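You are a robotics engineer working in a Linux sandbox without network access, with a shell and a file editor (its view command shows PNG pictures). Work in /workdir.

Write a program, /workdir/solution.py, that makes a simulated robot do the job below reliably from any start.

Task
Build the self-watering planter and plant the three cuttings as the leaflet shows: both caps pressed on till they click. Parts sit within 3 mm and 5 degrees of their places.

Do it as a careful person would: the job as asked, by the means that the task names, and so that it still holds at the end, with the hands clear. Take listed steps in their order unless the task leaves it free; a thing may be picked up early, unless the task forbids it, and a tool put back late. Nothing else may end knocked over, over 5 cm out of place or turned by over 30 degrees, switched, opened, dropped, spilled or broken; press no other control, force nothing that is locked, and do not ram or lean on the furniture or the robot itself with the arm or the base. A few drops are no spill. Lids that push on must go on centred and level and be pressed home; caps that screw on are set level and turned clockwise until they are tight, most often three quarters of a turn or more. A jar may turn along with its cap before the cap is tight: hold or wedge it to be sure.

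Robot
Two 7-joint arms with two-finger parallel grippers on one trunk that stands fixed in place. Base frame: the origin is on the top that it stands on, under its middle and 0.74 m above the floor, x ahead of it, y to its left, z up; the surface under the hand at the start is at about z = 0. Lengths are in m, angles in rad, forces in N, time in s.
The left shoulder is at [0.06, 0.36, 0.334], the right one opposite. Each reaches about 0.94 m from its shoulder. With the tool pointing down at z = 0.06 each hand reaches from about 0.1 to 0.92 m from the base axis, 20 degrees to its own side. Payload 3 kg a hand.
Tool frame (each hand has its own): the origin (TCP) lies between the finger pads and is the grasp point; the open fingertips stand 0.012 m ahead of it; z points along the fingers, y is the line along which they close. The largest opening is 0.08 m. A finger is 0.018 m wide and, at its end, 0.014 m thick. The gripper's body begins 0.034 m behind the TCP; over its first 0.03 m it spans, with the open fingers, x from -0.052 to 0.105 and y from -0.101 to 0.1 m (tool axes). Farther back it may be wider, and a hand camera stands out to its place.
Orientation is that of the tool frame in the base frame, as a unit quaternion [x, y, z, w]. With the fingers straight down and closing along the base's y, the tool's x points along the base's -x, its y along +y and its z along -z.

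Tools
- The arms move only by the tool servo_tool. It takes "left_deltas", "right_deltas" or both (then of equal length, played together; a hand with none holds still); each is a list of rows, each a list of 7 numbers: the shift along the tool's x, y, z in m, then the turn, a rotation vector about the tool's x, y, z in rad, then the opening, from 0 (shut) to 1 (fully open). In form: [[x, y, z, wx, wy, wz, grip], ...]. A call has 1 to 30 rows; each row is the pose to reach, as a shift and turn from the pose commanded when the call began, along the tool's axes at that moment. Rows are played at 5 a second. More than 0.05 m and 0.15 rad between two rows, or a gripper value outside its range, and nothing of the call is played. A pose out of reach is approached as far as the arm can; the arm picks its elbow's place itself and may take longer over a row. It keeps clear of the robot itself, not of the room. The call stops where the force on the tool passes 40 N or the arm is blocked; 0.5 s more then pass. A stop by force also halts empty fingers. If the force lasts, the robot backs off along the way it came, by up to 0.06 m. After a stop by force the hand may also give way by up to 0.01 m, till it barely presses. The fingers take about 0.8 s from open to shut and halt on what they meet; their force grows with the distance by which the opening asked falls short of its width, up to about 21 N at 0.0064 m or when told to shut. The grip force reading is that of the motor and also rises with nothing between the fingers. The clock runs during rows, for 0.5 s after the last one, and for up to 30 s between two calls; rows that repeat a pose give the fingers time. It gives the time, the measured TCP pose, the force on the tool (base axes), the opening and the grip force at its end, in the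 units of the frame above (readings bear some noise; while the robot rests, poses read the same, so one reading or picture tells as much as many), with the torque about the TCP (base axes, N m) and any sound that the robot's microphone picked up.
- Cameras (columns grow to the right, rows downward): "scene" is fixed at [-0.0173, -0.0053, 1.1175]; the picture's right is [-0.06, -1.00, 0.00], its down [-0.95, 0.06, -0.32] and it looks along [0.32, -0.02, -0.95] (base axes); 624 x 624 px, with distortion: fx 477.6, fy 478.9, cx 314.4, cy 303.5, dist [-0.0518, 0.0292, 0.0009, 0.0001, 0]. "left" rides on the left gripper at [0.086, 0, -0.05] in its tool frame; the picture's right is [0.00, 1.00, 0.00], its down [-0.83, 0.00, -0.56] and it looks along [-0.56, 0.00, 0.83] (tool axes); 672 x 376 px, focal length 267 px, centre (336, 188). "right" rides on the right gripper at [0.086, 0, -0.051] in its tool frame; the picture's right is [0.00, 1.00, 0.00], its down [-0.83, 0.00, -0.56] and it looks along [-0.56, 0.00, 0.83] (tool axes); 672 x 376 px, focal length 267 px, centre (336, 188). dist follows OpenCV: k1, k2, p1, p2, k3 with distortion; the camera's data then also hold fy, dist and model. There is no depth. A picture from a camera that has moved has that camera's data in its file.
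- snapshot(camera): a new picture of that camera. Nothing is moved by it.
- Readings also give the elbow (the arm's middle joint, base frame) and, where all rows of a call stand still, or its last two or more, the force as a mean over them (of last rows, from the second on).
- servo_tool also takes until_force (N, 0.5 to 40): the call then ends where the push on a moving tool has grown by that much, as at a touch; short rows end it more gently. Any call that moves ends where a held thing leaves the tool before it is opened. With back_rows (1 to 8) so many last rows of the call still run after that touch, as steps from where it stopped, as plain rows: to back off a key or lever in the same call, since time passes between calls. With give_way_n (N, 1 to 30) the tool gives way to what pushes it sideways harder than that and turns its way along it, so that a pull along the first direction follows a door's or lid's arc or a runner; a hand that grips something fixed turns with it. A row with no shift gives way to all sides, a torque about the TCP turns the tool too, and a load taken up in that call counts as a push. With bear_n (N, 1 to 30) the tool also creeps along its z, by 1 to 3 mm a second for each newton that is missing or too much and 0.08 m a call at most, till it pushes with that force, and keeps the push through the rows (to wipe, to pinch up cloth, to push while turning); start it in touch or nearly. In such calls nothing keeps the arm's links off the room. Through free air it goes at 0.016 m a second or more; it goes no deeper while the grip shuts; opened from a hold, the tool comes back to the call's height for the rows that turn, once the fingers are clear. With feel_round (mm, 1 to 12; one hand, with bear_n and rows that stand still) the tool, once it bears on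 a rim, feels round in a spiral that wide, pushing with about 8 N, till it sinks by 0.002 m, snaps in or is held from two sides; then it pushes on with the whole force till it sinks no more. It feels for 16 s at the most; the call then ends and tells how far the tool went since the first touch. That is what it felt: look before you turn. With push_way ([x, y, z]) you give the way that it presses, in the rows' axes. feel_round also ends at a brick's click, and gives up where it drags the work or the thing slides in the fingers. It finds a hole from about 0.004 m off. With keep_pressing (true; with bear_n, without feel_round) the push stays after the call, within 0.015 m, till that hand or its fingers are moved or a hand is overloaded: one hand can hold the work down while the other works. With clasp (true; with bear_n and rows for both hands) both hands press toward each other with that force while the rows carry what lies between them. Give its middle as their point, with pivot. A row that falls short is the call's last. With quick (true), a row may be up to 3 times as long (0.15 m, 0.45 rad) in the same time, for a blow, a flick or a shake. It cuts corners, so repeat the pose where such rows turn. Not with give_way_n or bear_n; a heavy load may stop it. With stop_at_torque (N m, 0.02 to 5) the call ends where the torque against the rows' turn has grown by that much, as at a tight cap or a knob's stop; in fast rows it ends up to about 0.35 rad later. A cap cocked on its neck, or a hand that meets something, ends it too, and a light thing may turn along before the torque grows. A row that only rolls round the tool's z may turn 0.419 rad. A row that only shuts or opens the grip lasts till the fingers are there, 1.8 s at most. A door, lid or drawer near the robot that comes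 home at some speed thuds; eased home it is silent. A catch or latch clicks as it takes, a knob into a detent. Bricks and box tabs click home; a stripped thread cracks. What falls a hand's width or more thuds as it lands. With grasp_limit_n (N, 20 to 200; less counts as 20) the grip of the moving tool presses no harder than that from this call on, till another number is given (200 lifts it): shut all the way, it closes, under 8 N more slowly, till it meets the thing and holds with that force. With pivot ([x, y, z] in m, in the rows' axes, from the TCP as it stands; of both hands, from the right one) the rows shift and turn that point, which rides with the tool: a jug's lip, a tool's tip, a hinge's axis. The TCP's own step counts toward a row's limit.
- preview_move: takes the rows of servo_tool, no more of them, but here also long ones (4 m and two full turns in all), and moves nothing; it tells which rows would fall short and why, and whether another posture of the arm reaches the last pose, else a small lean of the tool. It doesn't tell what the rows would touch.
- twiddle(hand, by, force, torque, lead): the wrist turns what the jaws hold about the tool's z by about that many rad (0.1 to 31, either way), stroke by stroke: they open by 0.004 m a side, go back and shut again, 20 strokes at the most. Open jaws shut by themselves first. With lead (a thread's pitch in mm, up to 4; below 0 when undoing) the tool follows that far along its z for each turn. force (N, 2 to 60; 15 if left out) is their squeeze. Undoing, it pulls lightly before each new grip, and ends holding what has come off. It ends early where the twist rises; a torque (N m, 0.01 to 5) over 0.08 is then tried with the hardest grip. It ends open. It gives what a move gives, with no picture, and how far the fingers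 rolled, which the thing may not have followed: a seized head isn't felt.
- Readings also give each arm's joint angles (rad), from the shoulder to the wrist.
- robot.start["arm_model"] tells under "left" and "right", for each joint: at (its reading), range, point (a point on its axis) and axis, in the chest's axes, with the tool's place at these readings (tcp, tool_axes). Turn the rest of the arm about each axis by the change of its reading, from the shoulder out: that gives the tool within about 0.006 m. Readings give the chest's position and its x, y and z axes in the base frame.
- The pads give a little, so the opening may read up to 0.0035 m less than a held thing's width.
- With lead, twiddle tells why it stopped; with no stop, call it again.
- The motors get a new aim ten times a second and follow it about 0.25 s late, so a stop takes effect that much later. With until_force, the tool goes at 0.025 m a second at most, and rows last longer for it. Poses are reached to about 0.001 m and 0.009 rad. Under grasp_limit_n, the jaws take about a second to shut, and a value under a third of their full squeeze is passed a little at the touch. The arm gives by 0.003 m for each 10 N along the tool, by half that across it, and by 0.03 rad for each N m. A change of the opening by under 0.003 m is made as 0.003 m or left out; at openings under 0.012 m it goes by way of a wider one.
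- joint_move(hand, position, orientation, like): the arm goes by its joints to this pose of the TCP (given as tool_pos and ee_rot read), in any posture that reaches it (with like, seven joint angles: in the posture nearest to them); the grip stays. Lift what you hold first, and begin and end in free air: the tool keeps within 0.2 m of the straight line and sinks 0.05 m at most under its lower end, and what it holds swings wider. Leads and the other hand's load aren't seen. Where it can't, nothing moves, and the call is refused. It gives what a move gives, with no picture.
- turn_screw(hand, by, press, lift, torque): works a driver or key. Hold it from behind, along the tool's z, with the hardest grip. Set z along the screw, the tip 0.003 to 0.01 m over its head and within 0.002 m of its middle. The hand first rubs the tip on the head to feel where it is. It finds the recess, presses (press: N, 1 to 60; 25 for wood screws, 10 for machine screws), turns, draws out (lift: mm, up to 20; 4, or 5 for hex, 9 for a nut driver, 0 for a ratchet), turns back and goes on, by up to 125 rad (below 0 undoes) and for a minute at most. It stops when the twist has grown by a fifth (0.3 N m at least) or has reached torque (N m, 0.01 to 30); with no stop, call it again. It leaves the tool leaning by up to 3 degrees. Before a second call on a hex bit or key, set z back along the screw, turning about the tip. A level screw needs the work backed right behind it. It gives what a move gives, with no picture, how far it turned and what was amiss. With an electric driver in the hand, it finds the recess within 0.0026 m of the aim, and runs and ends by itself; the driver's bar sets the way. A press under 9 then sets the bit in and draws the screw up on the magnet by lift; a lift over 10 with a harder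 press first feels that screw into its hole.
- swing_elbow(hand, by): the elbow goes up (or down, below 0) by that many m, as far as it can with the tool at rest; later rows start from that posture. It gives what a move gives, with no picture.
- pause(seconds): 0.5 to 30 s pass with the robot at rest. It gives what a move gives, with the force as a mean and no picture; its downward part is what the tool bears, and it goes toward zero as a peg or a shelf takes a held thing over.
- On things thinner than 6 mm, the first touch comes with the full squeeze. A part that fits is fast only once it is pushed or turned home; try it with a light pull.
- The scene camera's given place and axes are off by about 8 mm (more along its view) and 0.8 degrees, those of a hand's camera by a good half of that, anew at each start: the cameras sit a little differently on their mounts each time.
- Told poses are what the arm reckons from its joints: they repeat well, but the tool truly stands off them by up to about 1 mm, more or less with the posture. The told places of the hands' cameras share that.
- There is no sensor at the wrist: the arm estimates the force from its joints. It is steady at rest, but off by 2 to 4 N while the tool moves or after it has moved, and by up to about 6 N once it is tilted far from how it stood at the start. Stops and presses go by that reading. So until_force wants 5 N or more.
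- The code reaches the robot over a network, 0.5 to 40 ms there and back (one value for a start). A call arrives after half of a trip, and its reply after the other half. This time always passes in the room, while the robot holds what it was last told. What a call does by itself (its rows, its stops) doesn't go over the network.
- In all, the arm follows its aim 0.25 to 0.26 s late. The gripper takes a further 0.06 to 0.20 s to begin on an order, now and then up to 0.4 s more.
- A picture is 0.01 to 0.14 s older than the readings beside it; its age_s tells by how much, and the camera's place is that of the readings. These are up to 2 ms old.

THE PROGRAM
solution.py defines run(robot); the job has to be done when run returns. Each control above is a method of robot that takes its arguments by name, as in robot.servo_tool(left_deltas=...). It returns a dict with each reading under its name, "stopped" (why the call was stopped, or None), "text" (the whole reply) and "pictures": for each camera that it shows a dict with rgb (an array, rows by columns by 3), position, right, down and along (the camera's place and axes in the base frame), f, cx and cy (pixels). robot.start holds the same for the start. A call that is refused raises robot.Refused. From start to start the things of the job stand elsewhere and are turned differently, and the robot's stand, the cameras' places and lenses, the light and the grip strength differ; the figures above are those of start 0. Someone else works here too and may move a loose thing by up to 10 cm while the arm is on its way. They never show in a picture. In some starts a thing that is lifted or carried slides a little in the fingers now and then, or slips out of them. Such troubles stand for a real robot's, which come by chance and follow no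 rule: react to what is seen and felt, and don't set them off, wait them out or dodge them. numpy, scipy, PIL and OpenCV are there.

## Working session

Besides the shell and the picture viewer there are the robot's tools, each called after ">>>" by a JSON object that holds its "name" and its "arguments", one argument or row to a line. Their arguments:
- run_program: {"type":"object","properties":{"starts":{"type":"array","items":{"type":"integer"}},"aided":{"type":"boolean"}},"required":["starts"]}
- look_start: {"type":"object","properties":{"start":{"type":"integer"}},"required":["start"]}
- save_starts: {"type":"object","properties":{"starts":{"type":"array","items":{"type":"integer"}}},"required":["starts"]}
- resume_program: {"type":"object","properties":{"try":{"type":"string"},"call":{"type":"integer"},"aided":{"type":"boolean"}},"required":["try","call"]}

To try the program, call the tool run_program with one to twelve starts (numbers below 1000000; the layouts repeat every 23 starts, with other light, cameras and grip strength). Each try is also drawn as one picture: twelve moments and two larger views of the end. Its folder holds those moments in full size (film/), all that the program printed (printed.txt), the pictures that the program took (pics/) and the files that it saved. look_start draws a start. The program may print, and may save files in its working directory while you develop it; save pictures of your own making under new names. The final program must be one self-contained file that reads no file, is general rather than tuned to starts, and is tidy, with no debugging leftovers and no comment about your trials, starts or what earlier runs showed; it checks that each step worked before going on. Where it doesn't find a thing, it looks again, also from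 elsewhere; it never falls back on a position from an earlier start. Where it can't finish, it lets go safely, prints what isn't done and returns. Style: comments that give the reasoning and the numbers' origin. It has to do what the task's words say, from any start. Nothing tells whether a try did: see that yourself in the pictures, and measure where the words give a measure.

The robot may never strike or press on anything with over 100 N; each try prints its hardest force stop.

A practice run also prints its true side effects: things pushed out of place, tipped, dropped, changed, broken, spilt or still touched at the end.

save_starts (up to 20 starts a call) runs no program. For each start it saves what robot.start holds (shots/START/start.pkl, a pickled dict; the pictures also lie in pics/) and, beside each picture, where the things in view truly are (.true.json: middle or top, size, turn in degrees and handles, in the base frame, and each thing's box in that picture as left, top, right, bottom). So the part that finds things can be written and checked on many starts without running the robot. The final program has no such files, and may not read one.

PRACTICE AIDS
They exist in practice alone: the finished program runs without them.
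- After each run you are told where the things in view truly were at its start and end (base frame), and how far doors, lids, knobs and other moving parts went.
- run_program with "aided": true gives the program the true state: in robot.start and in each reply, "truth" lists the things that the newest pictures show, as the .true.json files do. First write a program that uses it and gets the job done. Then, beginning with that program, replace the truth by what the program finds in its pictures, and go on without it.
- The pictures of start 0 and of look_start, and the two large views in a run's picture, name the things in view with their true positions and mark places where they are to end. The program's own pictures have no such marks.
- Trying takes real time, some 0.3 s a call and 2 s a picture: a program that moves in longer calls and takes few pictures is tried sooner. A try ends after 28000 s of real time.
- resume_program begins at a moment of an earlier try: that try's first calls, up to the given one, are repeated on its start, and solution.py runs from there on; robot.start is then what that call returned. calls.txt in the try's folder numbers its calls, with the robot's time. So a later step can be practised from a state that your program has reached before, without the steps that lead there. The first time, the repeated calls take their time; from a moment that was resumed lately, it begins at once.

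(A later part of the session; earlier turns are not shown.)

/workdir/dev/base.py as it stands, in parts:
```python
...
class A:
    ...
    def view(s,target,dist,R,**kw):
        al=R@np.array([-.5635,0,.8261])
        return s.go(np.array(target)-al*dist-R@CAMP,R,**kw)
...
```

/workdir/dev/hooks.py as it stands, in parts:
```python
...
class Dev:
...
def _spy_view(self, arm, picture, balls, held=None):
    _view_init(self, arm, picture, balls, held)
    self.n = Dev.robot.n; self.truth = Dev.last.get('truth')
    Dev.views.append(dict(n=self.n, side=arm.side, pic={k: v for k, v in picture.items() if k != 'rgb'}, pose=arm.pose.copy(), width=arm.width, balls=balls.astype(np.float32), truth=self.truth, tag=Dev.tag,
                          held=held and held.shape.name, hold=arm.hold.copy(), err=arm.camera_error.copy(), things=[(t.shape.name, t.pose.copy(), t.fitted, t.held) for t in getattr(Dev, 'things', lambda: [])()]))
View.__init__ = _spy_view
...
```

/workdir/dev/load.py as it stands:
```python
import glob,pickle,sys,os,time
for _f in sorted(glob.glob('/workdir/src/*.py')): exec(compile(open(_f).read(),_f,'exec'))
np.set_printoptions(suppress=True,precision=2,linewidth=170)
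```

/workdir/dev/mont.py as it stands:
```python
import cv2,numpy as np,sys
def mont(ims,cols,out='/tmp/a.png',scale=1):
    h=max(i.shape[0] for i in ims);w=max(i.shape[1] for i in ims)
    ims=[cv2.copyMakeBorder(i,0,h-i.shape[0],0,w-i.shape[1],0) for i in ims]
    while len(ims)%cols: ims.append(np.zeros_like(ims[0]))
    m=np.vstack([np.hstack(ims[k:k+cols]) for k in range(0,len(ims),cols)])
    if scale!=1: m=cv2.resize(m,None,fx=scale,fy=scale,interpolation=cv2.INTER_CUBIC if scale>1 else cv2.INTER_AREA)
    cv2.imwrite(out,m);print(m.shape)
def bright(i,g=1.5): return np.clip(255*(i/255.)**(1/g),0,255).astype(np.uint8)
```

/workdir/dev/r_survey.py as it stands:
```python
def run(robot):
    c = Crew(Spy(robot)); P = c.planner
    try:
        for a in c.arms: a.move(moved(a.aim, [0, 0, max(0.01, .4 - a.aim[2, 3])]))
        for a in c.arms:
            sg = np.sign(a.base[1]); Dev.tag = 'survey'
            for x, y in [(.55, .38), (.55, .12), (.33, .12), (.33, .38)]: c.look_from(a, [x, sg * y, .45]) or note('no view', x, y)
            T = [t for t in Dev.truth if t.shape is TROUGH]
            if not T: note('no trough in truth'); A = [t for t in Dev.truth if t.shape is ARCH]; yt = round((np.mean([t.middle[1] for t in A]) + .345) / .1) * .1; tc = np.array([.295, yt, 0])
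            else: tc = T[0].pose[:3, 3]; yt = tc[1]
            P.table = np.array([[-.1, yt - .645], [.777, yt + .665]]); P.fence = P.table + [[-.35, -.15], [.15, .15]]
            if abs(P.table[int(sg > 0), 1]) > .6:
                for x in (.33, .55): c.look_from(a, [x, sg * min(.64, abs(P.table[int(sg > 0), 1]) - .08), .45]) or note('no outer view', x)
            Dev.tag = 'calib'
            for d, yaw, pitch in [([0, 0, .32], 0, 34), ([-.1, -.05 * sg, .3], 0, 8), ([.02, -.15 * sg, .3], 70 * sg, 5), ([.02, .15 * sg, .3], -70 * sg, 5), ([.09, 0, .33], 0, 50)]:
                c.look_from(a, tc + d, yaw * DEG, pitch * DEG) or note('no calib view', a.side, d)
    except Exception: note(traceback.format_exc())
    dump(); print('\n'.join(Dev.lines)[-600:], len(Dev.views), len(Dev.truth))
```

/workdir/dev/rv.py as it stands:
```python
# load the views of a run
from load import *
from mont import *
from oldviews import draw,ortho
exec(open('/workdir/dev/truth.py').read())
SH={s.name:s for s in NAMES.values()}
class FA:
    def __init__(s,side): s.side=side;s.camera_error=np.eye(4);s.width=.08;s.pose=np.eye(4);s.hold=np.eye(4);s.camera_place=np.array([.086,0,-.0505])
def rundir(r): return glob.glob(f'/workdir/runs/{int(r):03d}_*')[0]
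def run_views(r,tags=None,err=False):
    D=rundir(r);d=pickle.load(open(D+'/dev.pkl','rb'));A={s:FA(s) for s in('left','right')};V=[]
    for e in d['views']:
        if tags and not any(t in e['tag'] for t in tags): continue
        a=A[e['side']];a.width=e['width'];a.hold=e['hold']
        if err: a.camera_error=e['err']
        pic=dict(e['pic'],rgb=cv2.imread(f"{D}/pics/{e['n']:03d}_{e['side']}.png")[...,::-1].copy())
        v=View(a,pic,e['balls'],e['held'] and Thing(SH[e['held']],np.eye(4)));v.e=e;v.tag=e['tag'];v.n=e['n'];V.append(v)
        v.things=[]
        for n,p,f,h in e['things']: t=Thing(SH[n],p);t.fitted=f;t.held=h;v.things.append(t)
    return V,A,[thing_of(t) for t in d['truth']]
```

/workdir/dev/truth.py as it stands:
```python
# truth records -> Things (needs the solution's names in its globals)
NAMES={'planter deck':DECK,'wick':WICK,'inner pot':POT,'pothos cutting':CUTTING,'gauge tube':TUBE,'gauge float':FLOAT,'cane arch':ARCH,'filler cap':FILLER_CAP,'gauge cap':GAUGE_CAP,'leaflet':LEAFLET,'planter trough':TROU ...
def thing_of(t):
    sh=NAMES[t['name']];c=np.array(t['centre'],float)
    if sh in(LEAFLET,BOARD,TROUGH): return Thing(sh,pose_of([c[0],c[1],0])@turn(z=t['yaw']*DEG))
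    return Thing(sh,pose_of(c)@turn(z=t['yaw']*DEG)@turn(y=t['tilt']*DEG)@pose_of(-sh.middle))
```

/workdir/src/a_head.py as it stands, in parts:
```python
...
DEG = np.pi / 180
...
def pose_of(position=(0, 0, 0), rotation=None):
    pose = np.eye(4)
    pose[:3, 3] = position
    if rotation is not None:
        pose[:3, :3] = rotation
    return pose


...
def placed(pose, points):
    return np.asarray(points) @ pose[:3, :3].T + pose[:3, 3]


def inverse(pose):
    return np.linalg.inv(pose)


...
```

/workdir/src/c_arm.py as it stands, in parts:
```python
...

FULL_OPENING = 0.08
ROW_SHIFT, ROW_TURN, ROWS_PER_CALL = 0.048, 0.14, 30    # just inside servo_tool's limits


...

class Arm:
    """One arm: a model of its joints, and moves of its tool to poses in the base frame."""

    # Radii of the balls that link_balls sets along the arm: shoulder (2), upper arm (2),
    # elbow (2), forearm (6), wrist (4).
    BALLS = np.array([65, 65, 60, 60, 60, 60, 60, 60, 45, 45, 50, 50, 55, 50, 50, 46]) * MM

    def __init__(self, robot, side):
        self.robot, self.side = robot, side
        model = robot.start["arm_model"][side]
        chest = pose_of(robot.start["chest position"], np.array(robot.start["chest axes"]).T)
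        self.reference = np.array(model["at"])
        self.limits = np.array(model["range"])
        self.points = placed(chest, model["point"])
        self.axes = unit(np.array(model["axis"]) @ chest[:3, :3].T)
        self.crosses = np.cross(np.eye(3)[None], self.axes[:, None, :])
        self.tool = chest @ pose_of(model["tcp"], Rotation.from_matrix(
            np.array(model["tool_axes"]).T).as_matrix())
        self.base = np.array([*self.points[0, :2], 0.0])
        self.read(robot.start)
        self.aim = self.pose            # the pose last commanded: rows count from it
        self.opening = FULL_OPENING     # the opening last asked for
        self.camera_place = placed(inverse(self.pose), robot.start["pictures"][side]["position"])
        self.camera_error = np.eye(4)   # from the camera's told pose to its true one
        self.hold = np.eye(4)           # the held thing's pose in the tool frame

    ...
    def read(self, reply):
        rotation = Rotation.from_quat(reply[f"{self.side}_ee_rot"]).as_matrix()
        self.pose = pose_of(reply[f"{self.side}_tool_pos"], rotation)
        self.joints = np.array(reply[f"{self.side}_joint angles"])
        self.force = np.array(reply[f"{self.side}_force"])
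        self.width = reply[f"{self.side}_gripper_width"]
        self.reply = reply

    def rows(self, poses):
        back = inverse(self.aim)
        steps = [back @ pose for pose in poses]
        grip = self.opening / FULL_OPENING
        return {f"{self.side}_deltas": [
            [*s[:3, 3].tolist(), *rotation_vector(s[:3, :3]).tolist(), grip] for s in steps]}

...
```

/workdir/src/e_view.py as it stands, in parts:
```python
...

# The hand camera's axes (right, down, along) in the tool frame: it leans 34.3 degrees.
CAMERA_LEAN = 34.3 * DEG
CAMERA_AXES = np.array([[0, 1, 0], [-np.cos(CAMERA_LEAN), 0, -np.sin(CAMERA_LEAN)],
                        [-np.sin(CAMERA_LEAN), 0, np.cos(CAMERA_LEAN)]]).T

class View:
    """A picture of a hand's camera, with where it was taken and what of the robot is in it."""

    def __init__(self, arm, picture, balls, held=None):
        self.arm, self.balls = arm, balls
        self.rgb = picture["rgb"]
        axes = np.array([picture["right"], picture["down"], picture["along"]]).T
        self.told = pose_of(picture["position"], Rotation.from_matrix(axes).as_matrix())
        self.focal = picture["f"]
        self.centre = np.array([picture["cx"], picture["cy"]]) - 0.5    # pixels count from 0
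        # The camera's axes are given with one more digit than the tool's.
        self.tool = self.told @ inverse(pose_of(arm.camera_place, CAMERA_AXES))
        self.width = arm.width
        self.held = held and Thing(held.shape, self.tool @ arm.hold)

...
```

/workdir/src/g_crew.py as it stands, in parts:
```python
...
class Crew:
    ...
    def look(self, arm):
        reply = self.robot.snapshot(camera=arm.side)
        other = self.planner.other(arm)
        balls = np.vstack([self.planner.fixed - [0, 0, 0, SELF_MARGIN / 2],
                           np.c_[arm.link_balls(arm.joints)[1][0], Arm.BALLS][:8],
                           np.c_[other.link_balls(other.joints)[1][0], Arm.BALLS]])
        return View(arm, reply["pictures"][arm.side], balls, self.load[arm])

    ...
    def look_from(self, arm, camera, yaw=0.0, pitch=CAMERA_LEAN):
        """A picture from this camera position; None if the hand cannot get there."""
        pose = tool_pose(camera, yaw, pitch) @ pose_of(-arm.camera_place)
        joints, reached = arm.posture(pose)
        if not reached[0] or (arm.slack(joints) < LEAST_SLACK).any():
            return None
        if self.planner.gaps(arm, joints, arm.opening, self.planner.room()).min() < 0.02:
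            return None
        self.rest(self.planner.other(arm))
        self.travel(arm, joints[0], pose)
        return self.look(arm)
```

View /tmp/a.png

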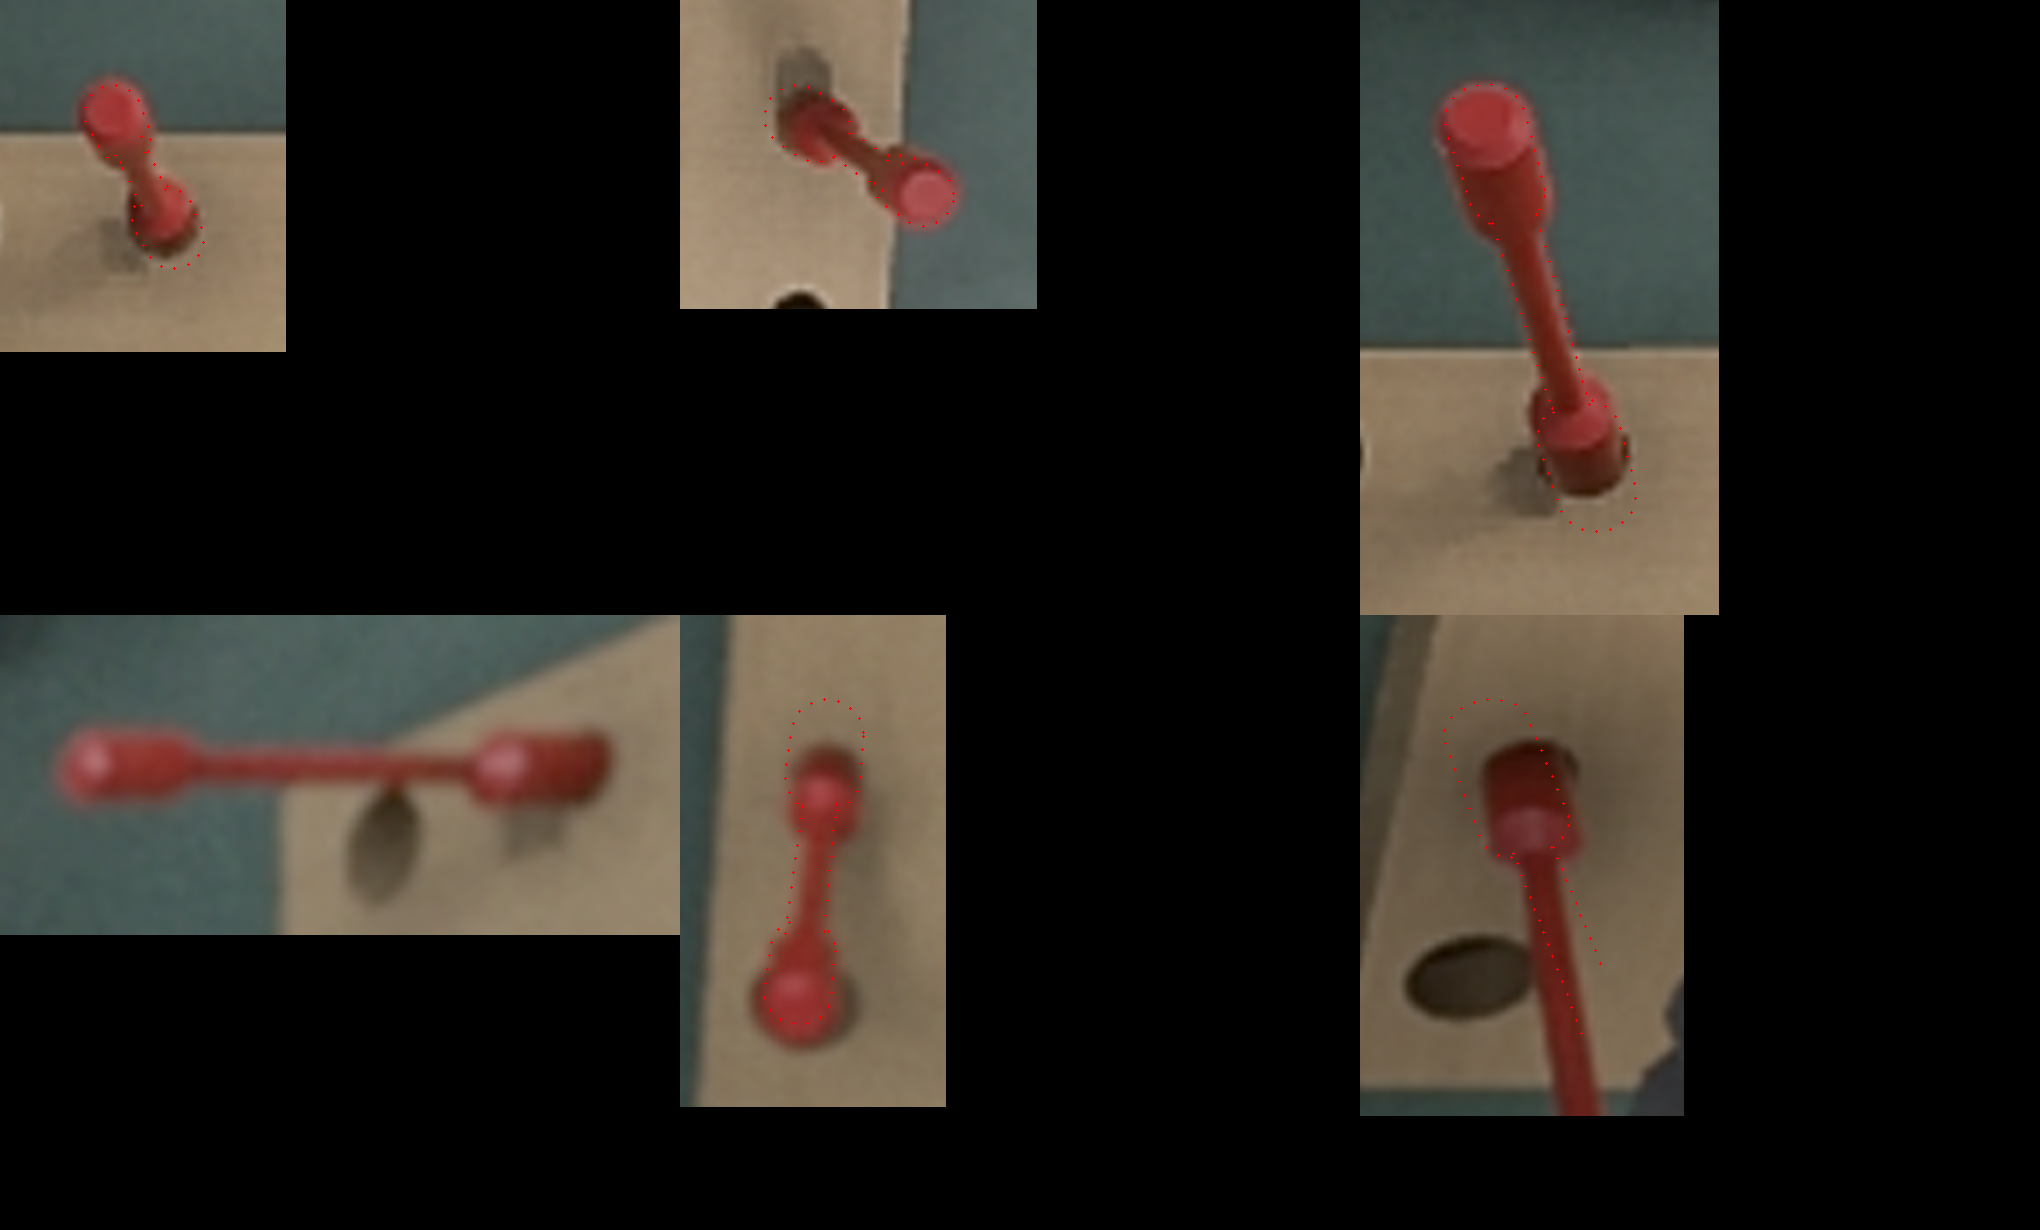

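```bash
cd /workdir && ./py - <<'EOF'
p='/workdir/dev/rv.py';s=open(p).read()
s=s.replace("    for e in d['views']:\n","    F=sorted((f for f in glob.glob(D+'/pics/*.png') if not os.path.basename(f).startswith('000') and 'scene' not in f),key=lambda f:int(os.path.basename(f).split('_')[0]))[-len(d['views']):]\n    for e,f in zip(d['views'],F):\n")
s=s.replace('''cv2.imread(f"{D}/pics/{e['n']:03d}_{e['side']}.png")''','cv2.imread(f)')
open(p,'w').write(s)
EOF
rm /tmp/a.png; ./py -c "
from rv import *
V,A,T=run_views(10)
print(np.array([(v.told[:3,3]-v.e['pose'][:3,3])@v.tool[:3,:3]*1e3 for v in V]).T)
print([t.shape.name for t in T])
mont([v.rgb[...,::-1] for v in V],4,scale=.62)"; head -12 runs/010_start1/calls.txt | tr '\n' '|'
```

```text
[[ 86.49  86.51  86.6   86.54  86.6   86.52  86.61  86.45  85.97  86.69  86.59  86.97  86.63  86.6   86.97  86.89  86.52  85.78  86.98]
 [  0.55   0.16   0.43   0.41   0.23   0.71   0.43   0.23   0.09  -0.18   0.49   0.47   0.88   0.8    0.59   0.6    0.57   0.25   0.86]
 [-50.32 -50.56 -50.5  -50.58 -50.67 -50.44 -50.74 -50.54 -50.76 -50.62 -50.43 -50.57 -50.61 -50.41 -50.74 -50.76 -50.83 -50.98 -50.83]]
['leaflet', 'trough', 'deck', 'wick', 'pot', 'cutting', 'wick', 'pot', 'cutting', 'wick', 'pot', 'cutting', 'gauge tube', 'gauge float', 'cane arch', 'cane arch', 'filler cap', 'gauge cap']
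(1166, 1667, 3)
1 1.4 s servo_tool|2 2.7 s servo_tool|3 6.2 s servo_tool|4 7.3 s joint_move|5 8.4 s servo_tool|6 10.9 s servo_tool|7 12.1 s joint_move|8 13.2 s servo_tool|9 13.2 s snapshot|10 15.4 s servo_tool|11 15.4 s snapshot|12 17.3 s servo_tool|
```

View /tmp/a.png

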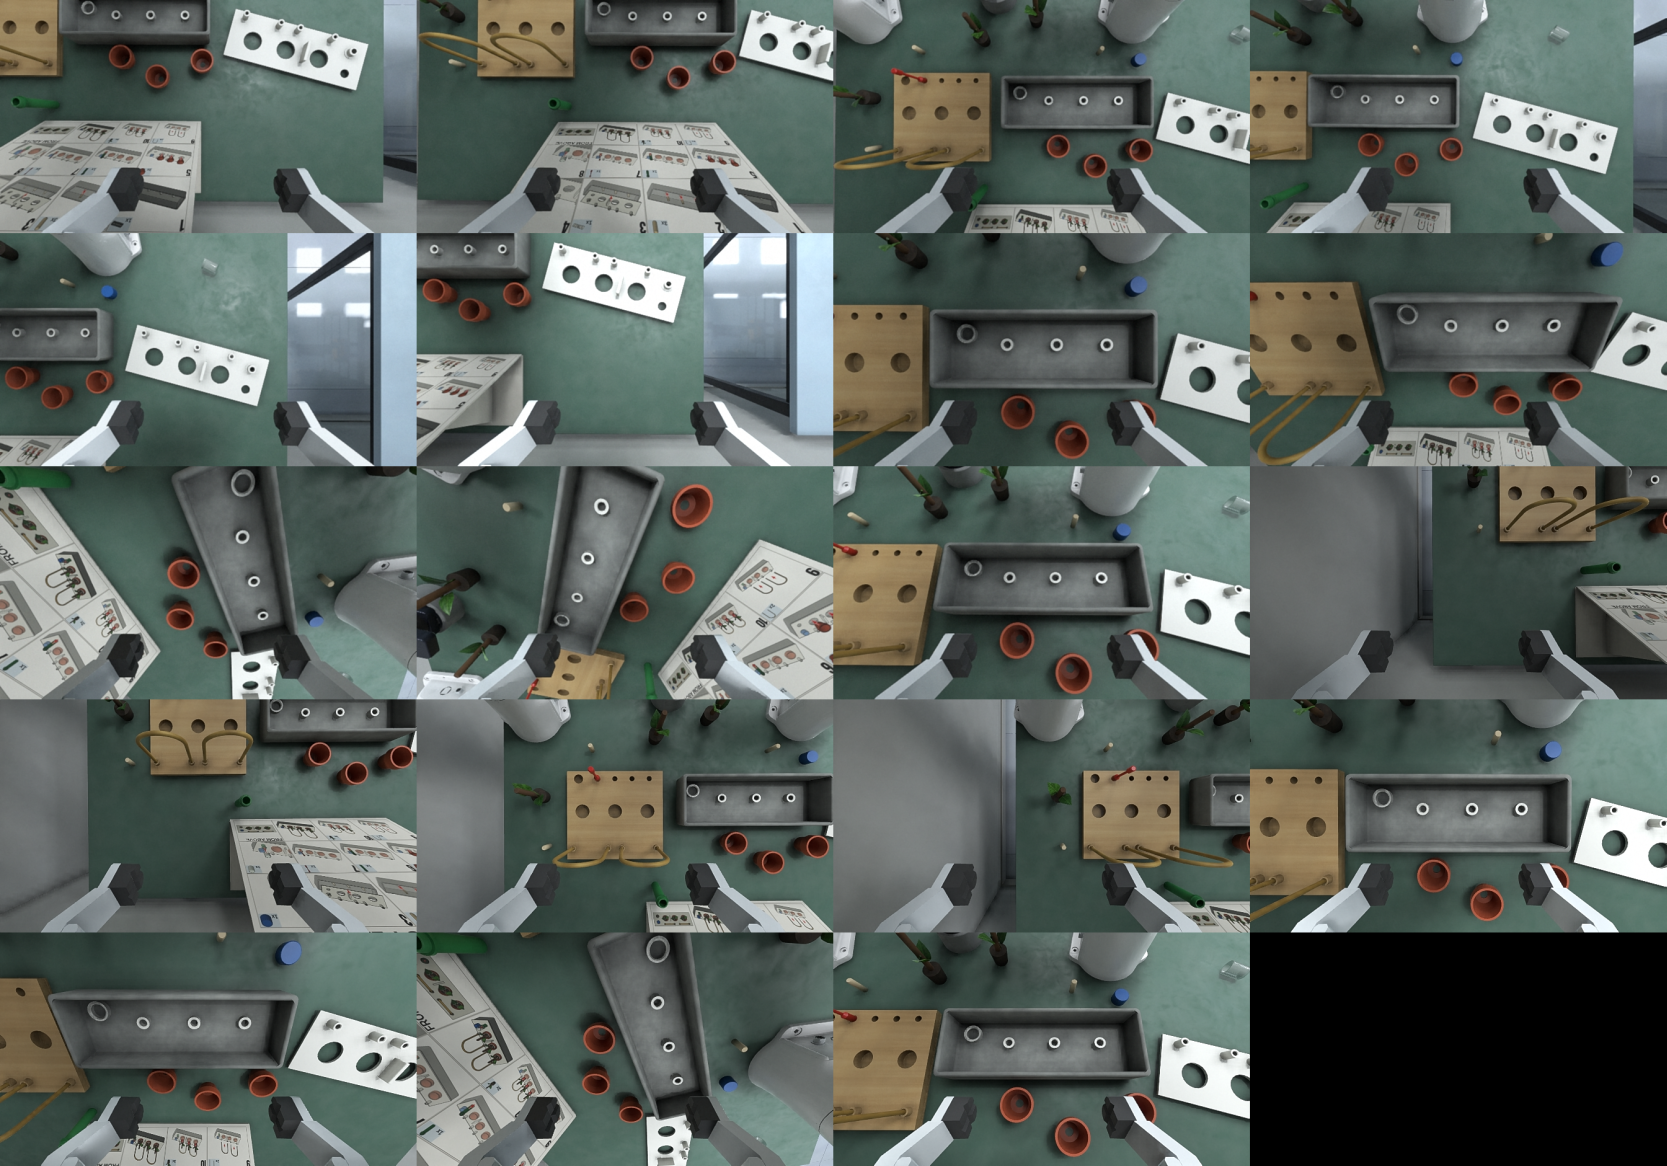

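```bash
cd /workdir && ./py - <<'EOF'
p='/workdir/src/g_crew.py';s=open(p).read()
s=s.replace('''        reply = self.robot.snapshot(camera=arm.side)
''','''        picture = self.robot.snapshot(camera=arm.side)["pictures"][arm.side]
        arm.note_mount(picture)
''').replace('View(arm, reply["pictures"][arm.side],','View(arm, picture,').replace("pose_of(-arm.camera_place)","pose_of(-arm.mount[:3, 3])")
open(p,'w').write(s)
p='/workdir/src/e_view.py';s=open(p).read()
a=s.index("# The hand camera's axes");b=s.index('class View')
s=s[:a]+s[b:]
s=s.replace('''        axes = np.array([picture["right"], picture["down"], picture["along"]]).T
        self.told = pose_of(picture["position"], Rotation.from_matrix(axes).as_matrix())
''','''        self.told = camera_pose(picture)
''').replace('''        # The camera's axes are given with one more digit than the tool's.
        self.tool = self.told @ inverse(pose_of(arm.camera_place, CAMERA_AXES))
''','''        self.tool = self.told @ inverse(arm.mount)      # has one more digit than the tool's reading
''')
open(p,'w').write(s)
p='/workdir/src/c_arm.py';s=open(p).read()
s=s.replace('''        self.camera_place = placed(inverse(self.pose), robot.start["pictures"][side]["position"])
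''','''        self.mounts = []
        self.note_mount(robot.start["pictures"][side])
''').replace('''    def rows(self, poses):''','''    def note_mount(self, picture):
        """The camera's told pose in the tool frame, as a mean that evens out the readings' noise."""
        self.mounts.append(inverse(self.pose) @ camera_pose(picture))
        mean = np.mean(self.mounts[:12], 0)
        self.mount = pose_of(mean[:3, 3], Rotation.from_matrix(mean[:3, :3]).as_matrix())

    def rows(self, poses):''').replace('''class Arm:''','''def camera_pose(picture):
    """A camera's frame has x to the right, y down and z along its view."""
    axes = np.array([picture["right"], picture["down"], picture["along"]]).T
    return pose_of(picture["position"], Rotation.from_matrix(axes).as_matrix())


class Arm:''').replace('''FULL_OPENING = 0.08
''','''FULL_OPENING = 0.08
CAMERA_LEAN = 34.3 * DEG    # at this pitch of the tool its camera looks straight down
''')
open(p,'w').write(s)
M="pose_of([.0863,.0003,-.0506],np.array([[0,1,0],[-.8261,0,-.5635],[-.5635,0,.8261]]).T)"
for p in ('dev/oldviews.py','dev/rv.py'):
    s=open(p).read();s=s.replace("s.camera_place=np.array([.086,0,-.0505])","s.mount="+M);open(p,'w').write(s)
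s=open('dev/rv.py').read();s=s.replace("a.hold=e['hold']","a.hold=e['hold'];a.mount=e.get('mount',a.mount)");open('dev/rv.py','w').write(s)
s=open('dev/hooks.py').read();s=s.replace("hold=arm.hold.copy(),","hold=arm.hold.copy(), mount=arm.mount.copy(),");open('dev/hooks.py','w').write(s)
s=open('dev/r_survey.py').read();s=s.replace("print('\\n'.join(Dev.lines)[-600:], len(Dev.views), len(Dev.truth))","print(len(Dev.lines), len(Dev.views), len(Dev.truth))");open('dev/r_survey.py','w').write(s)
EOF
./build dev/r_survey.py
```

```text
1111 solution.py
```

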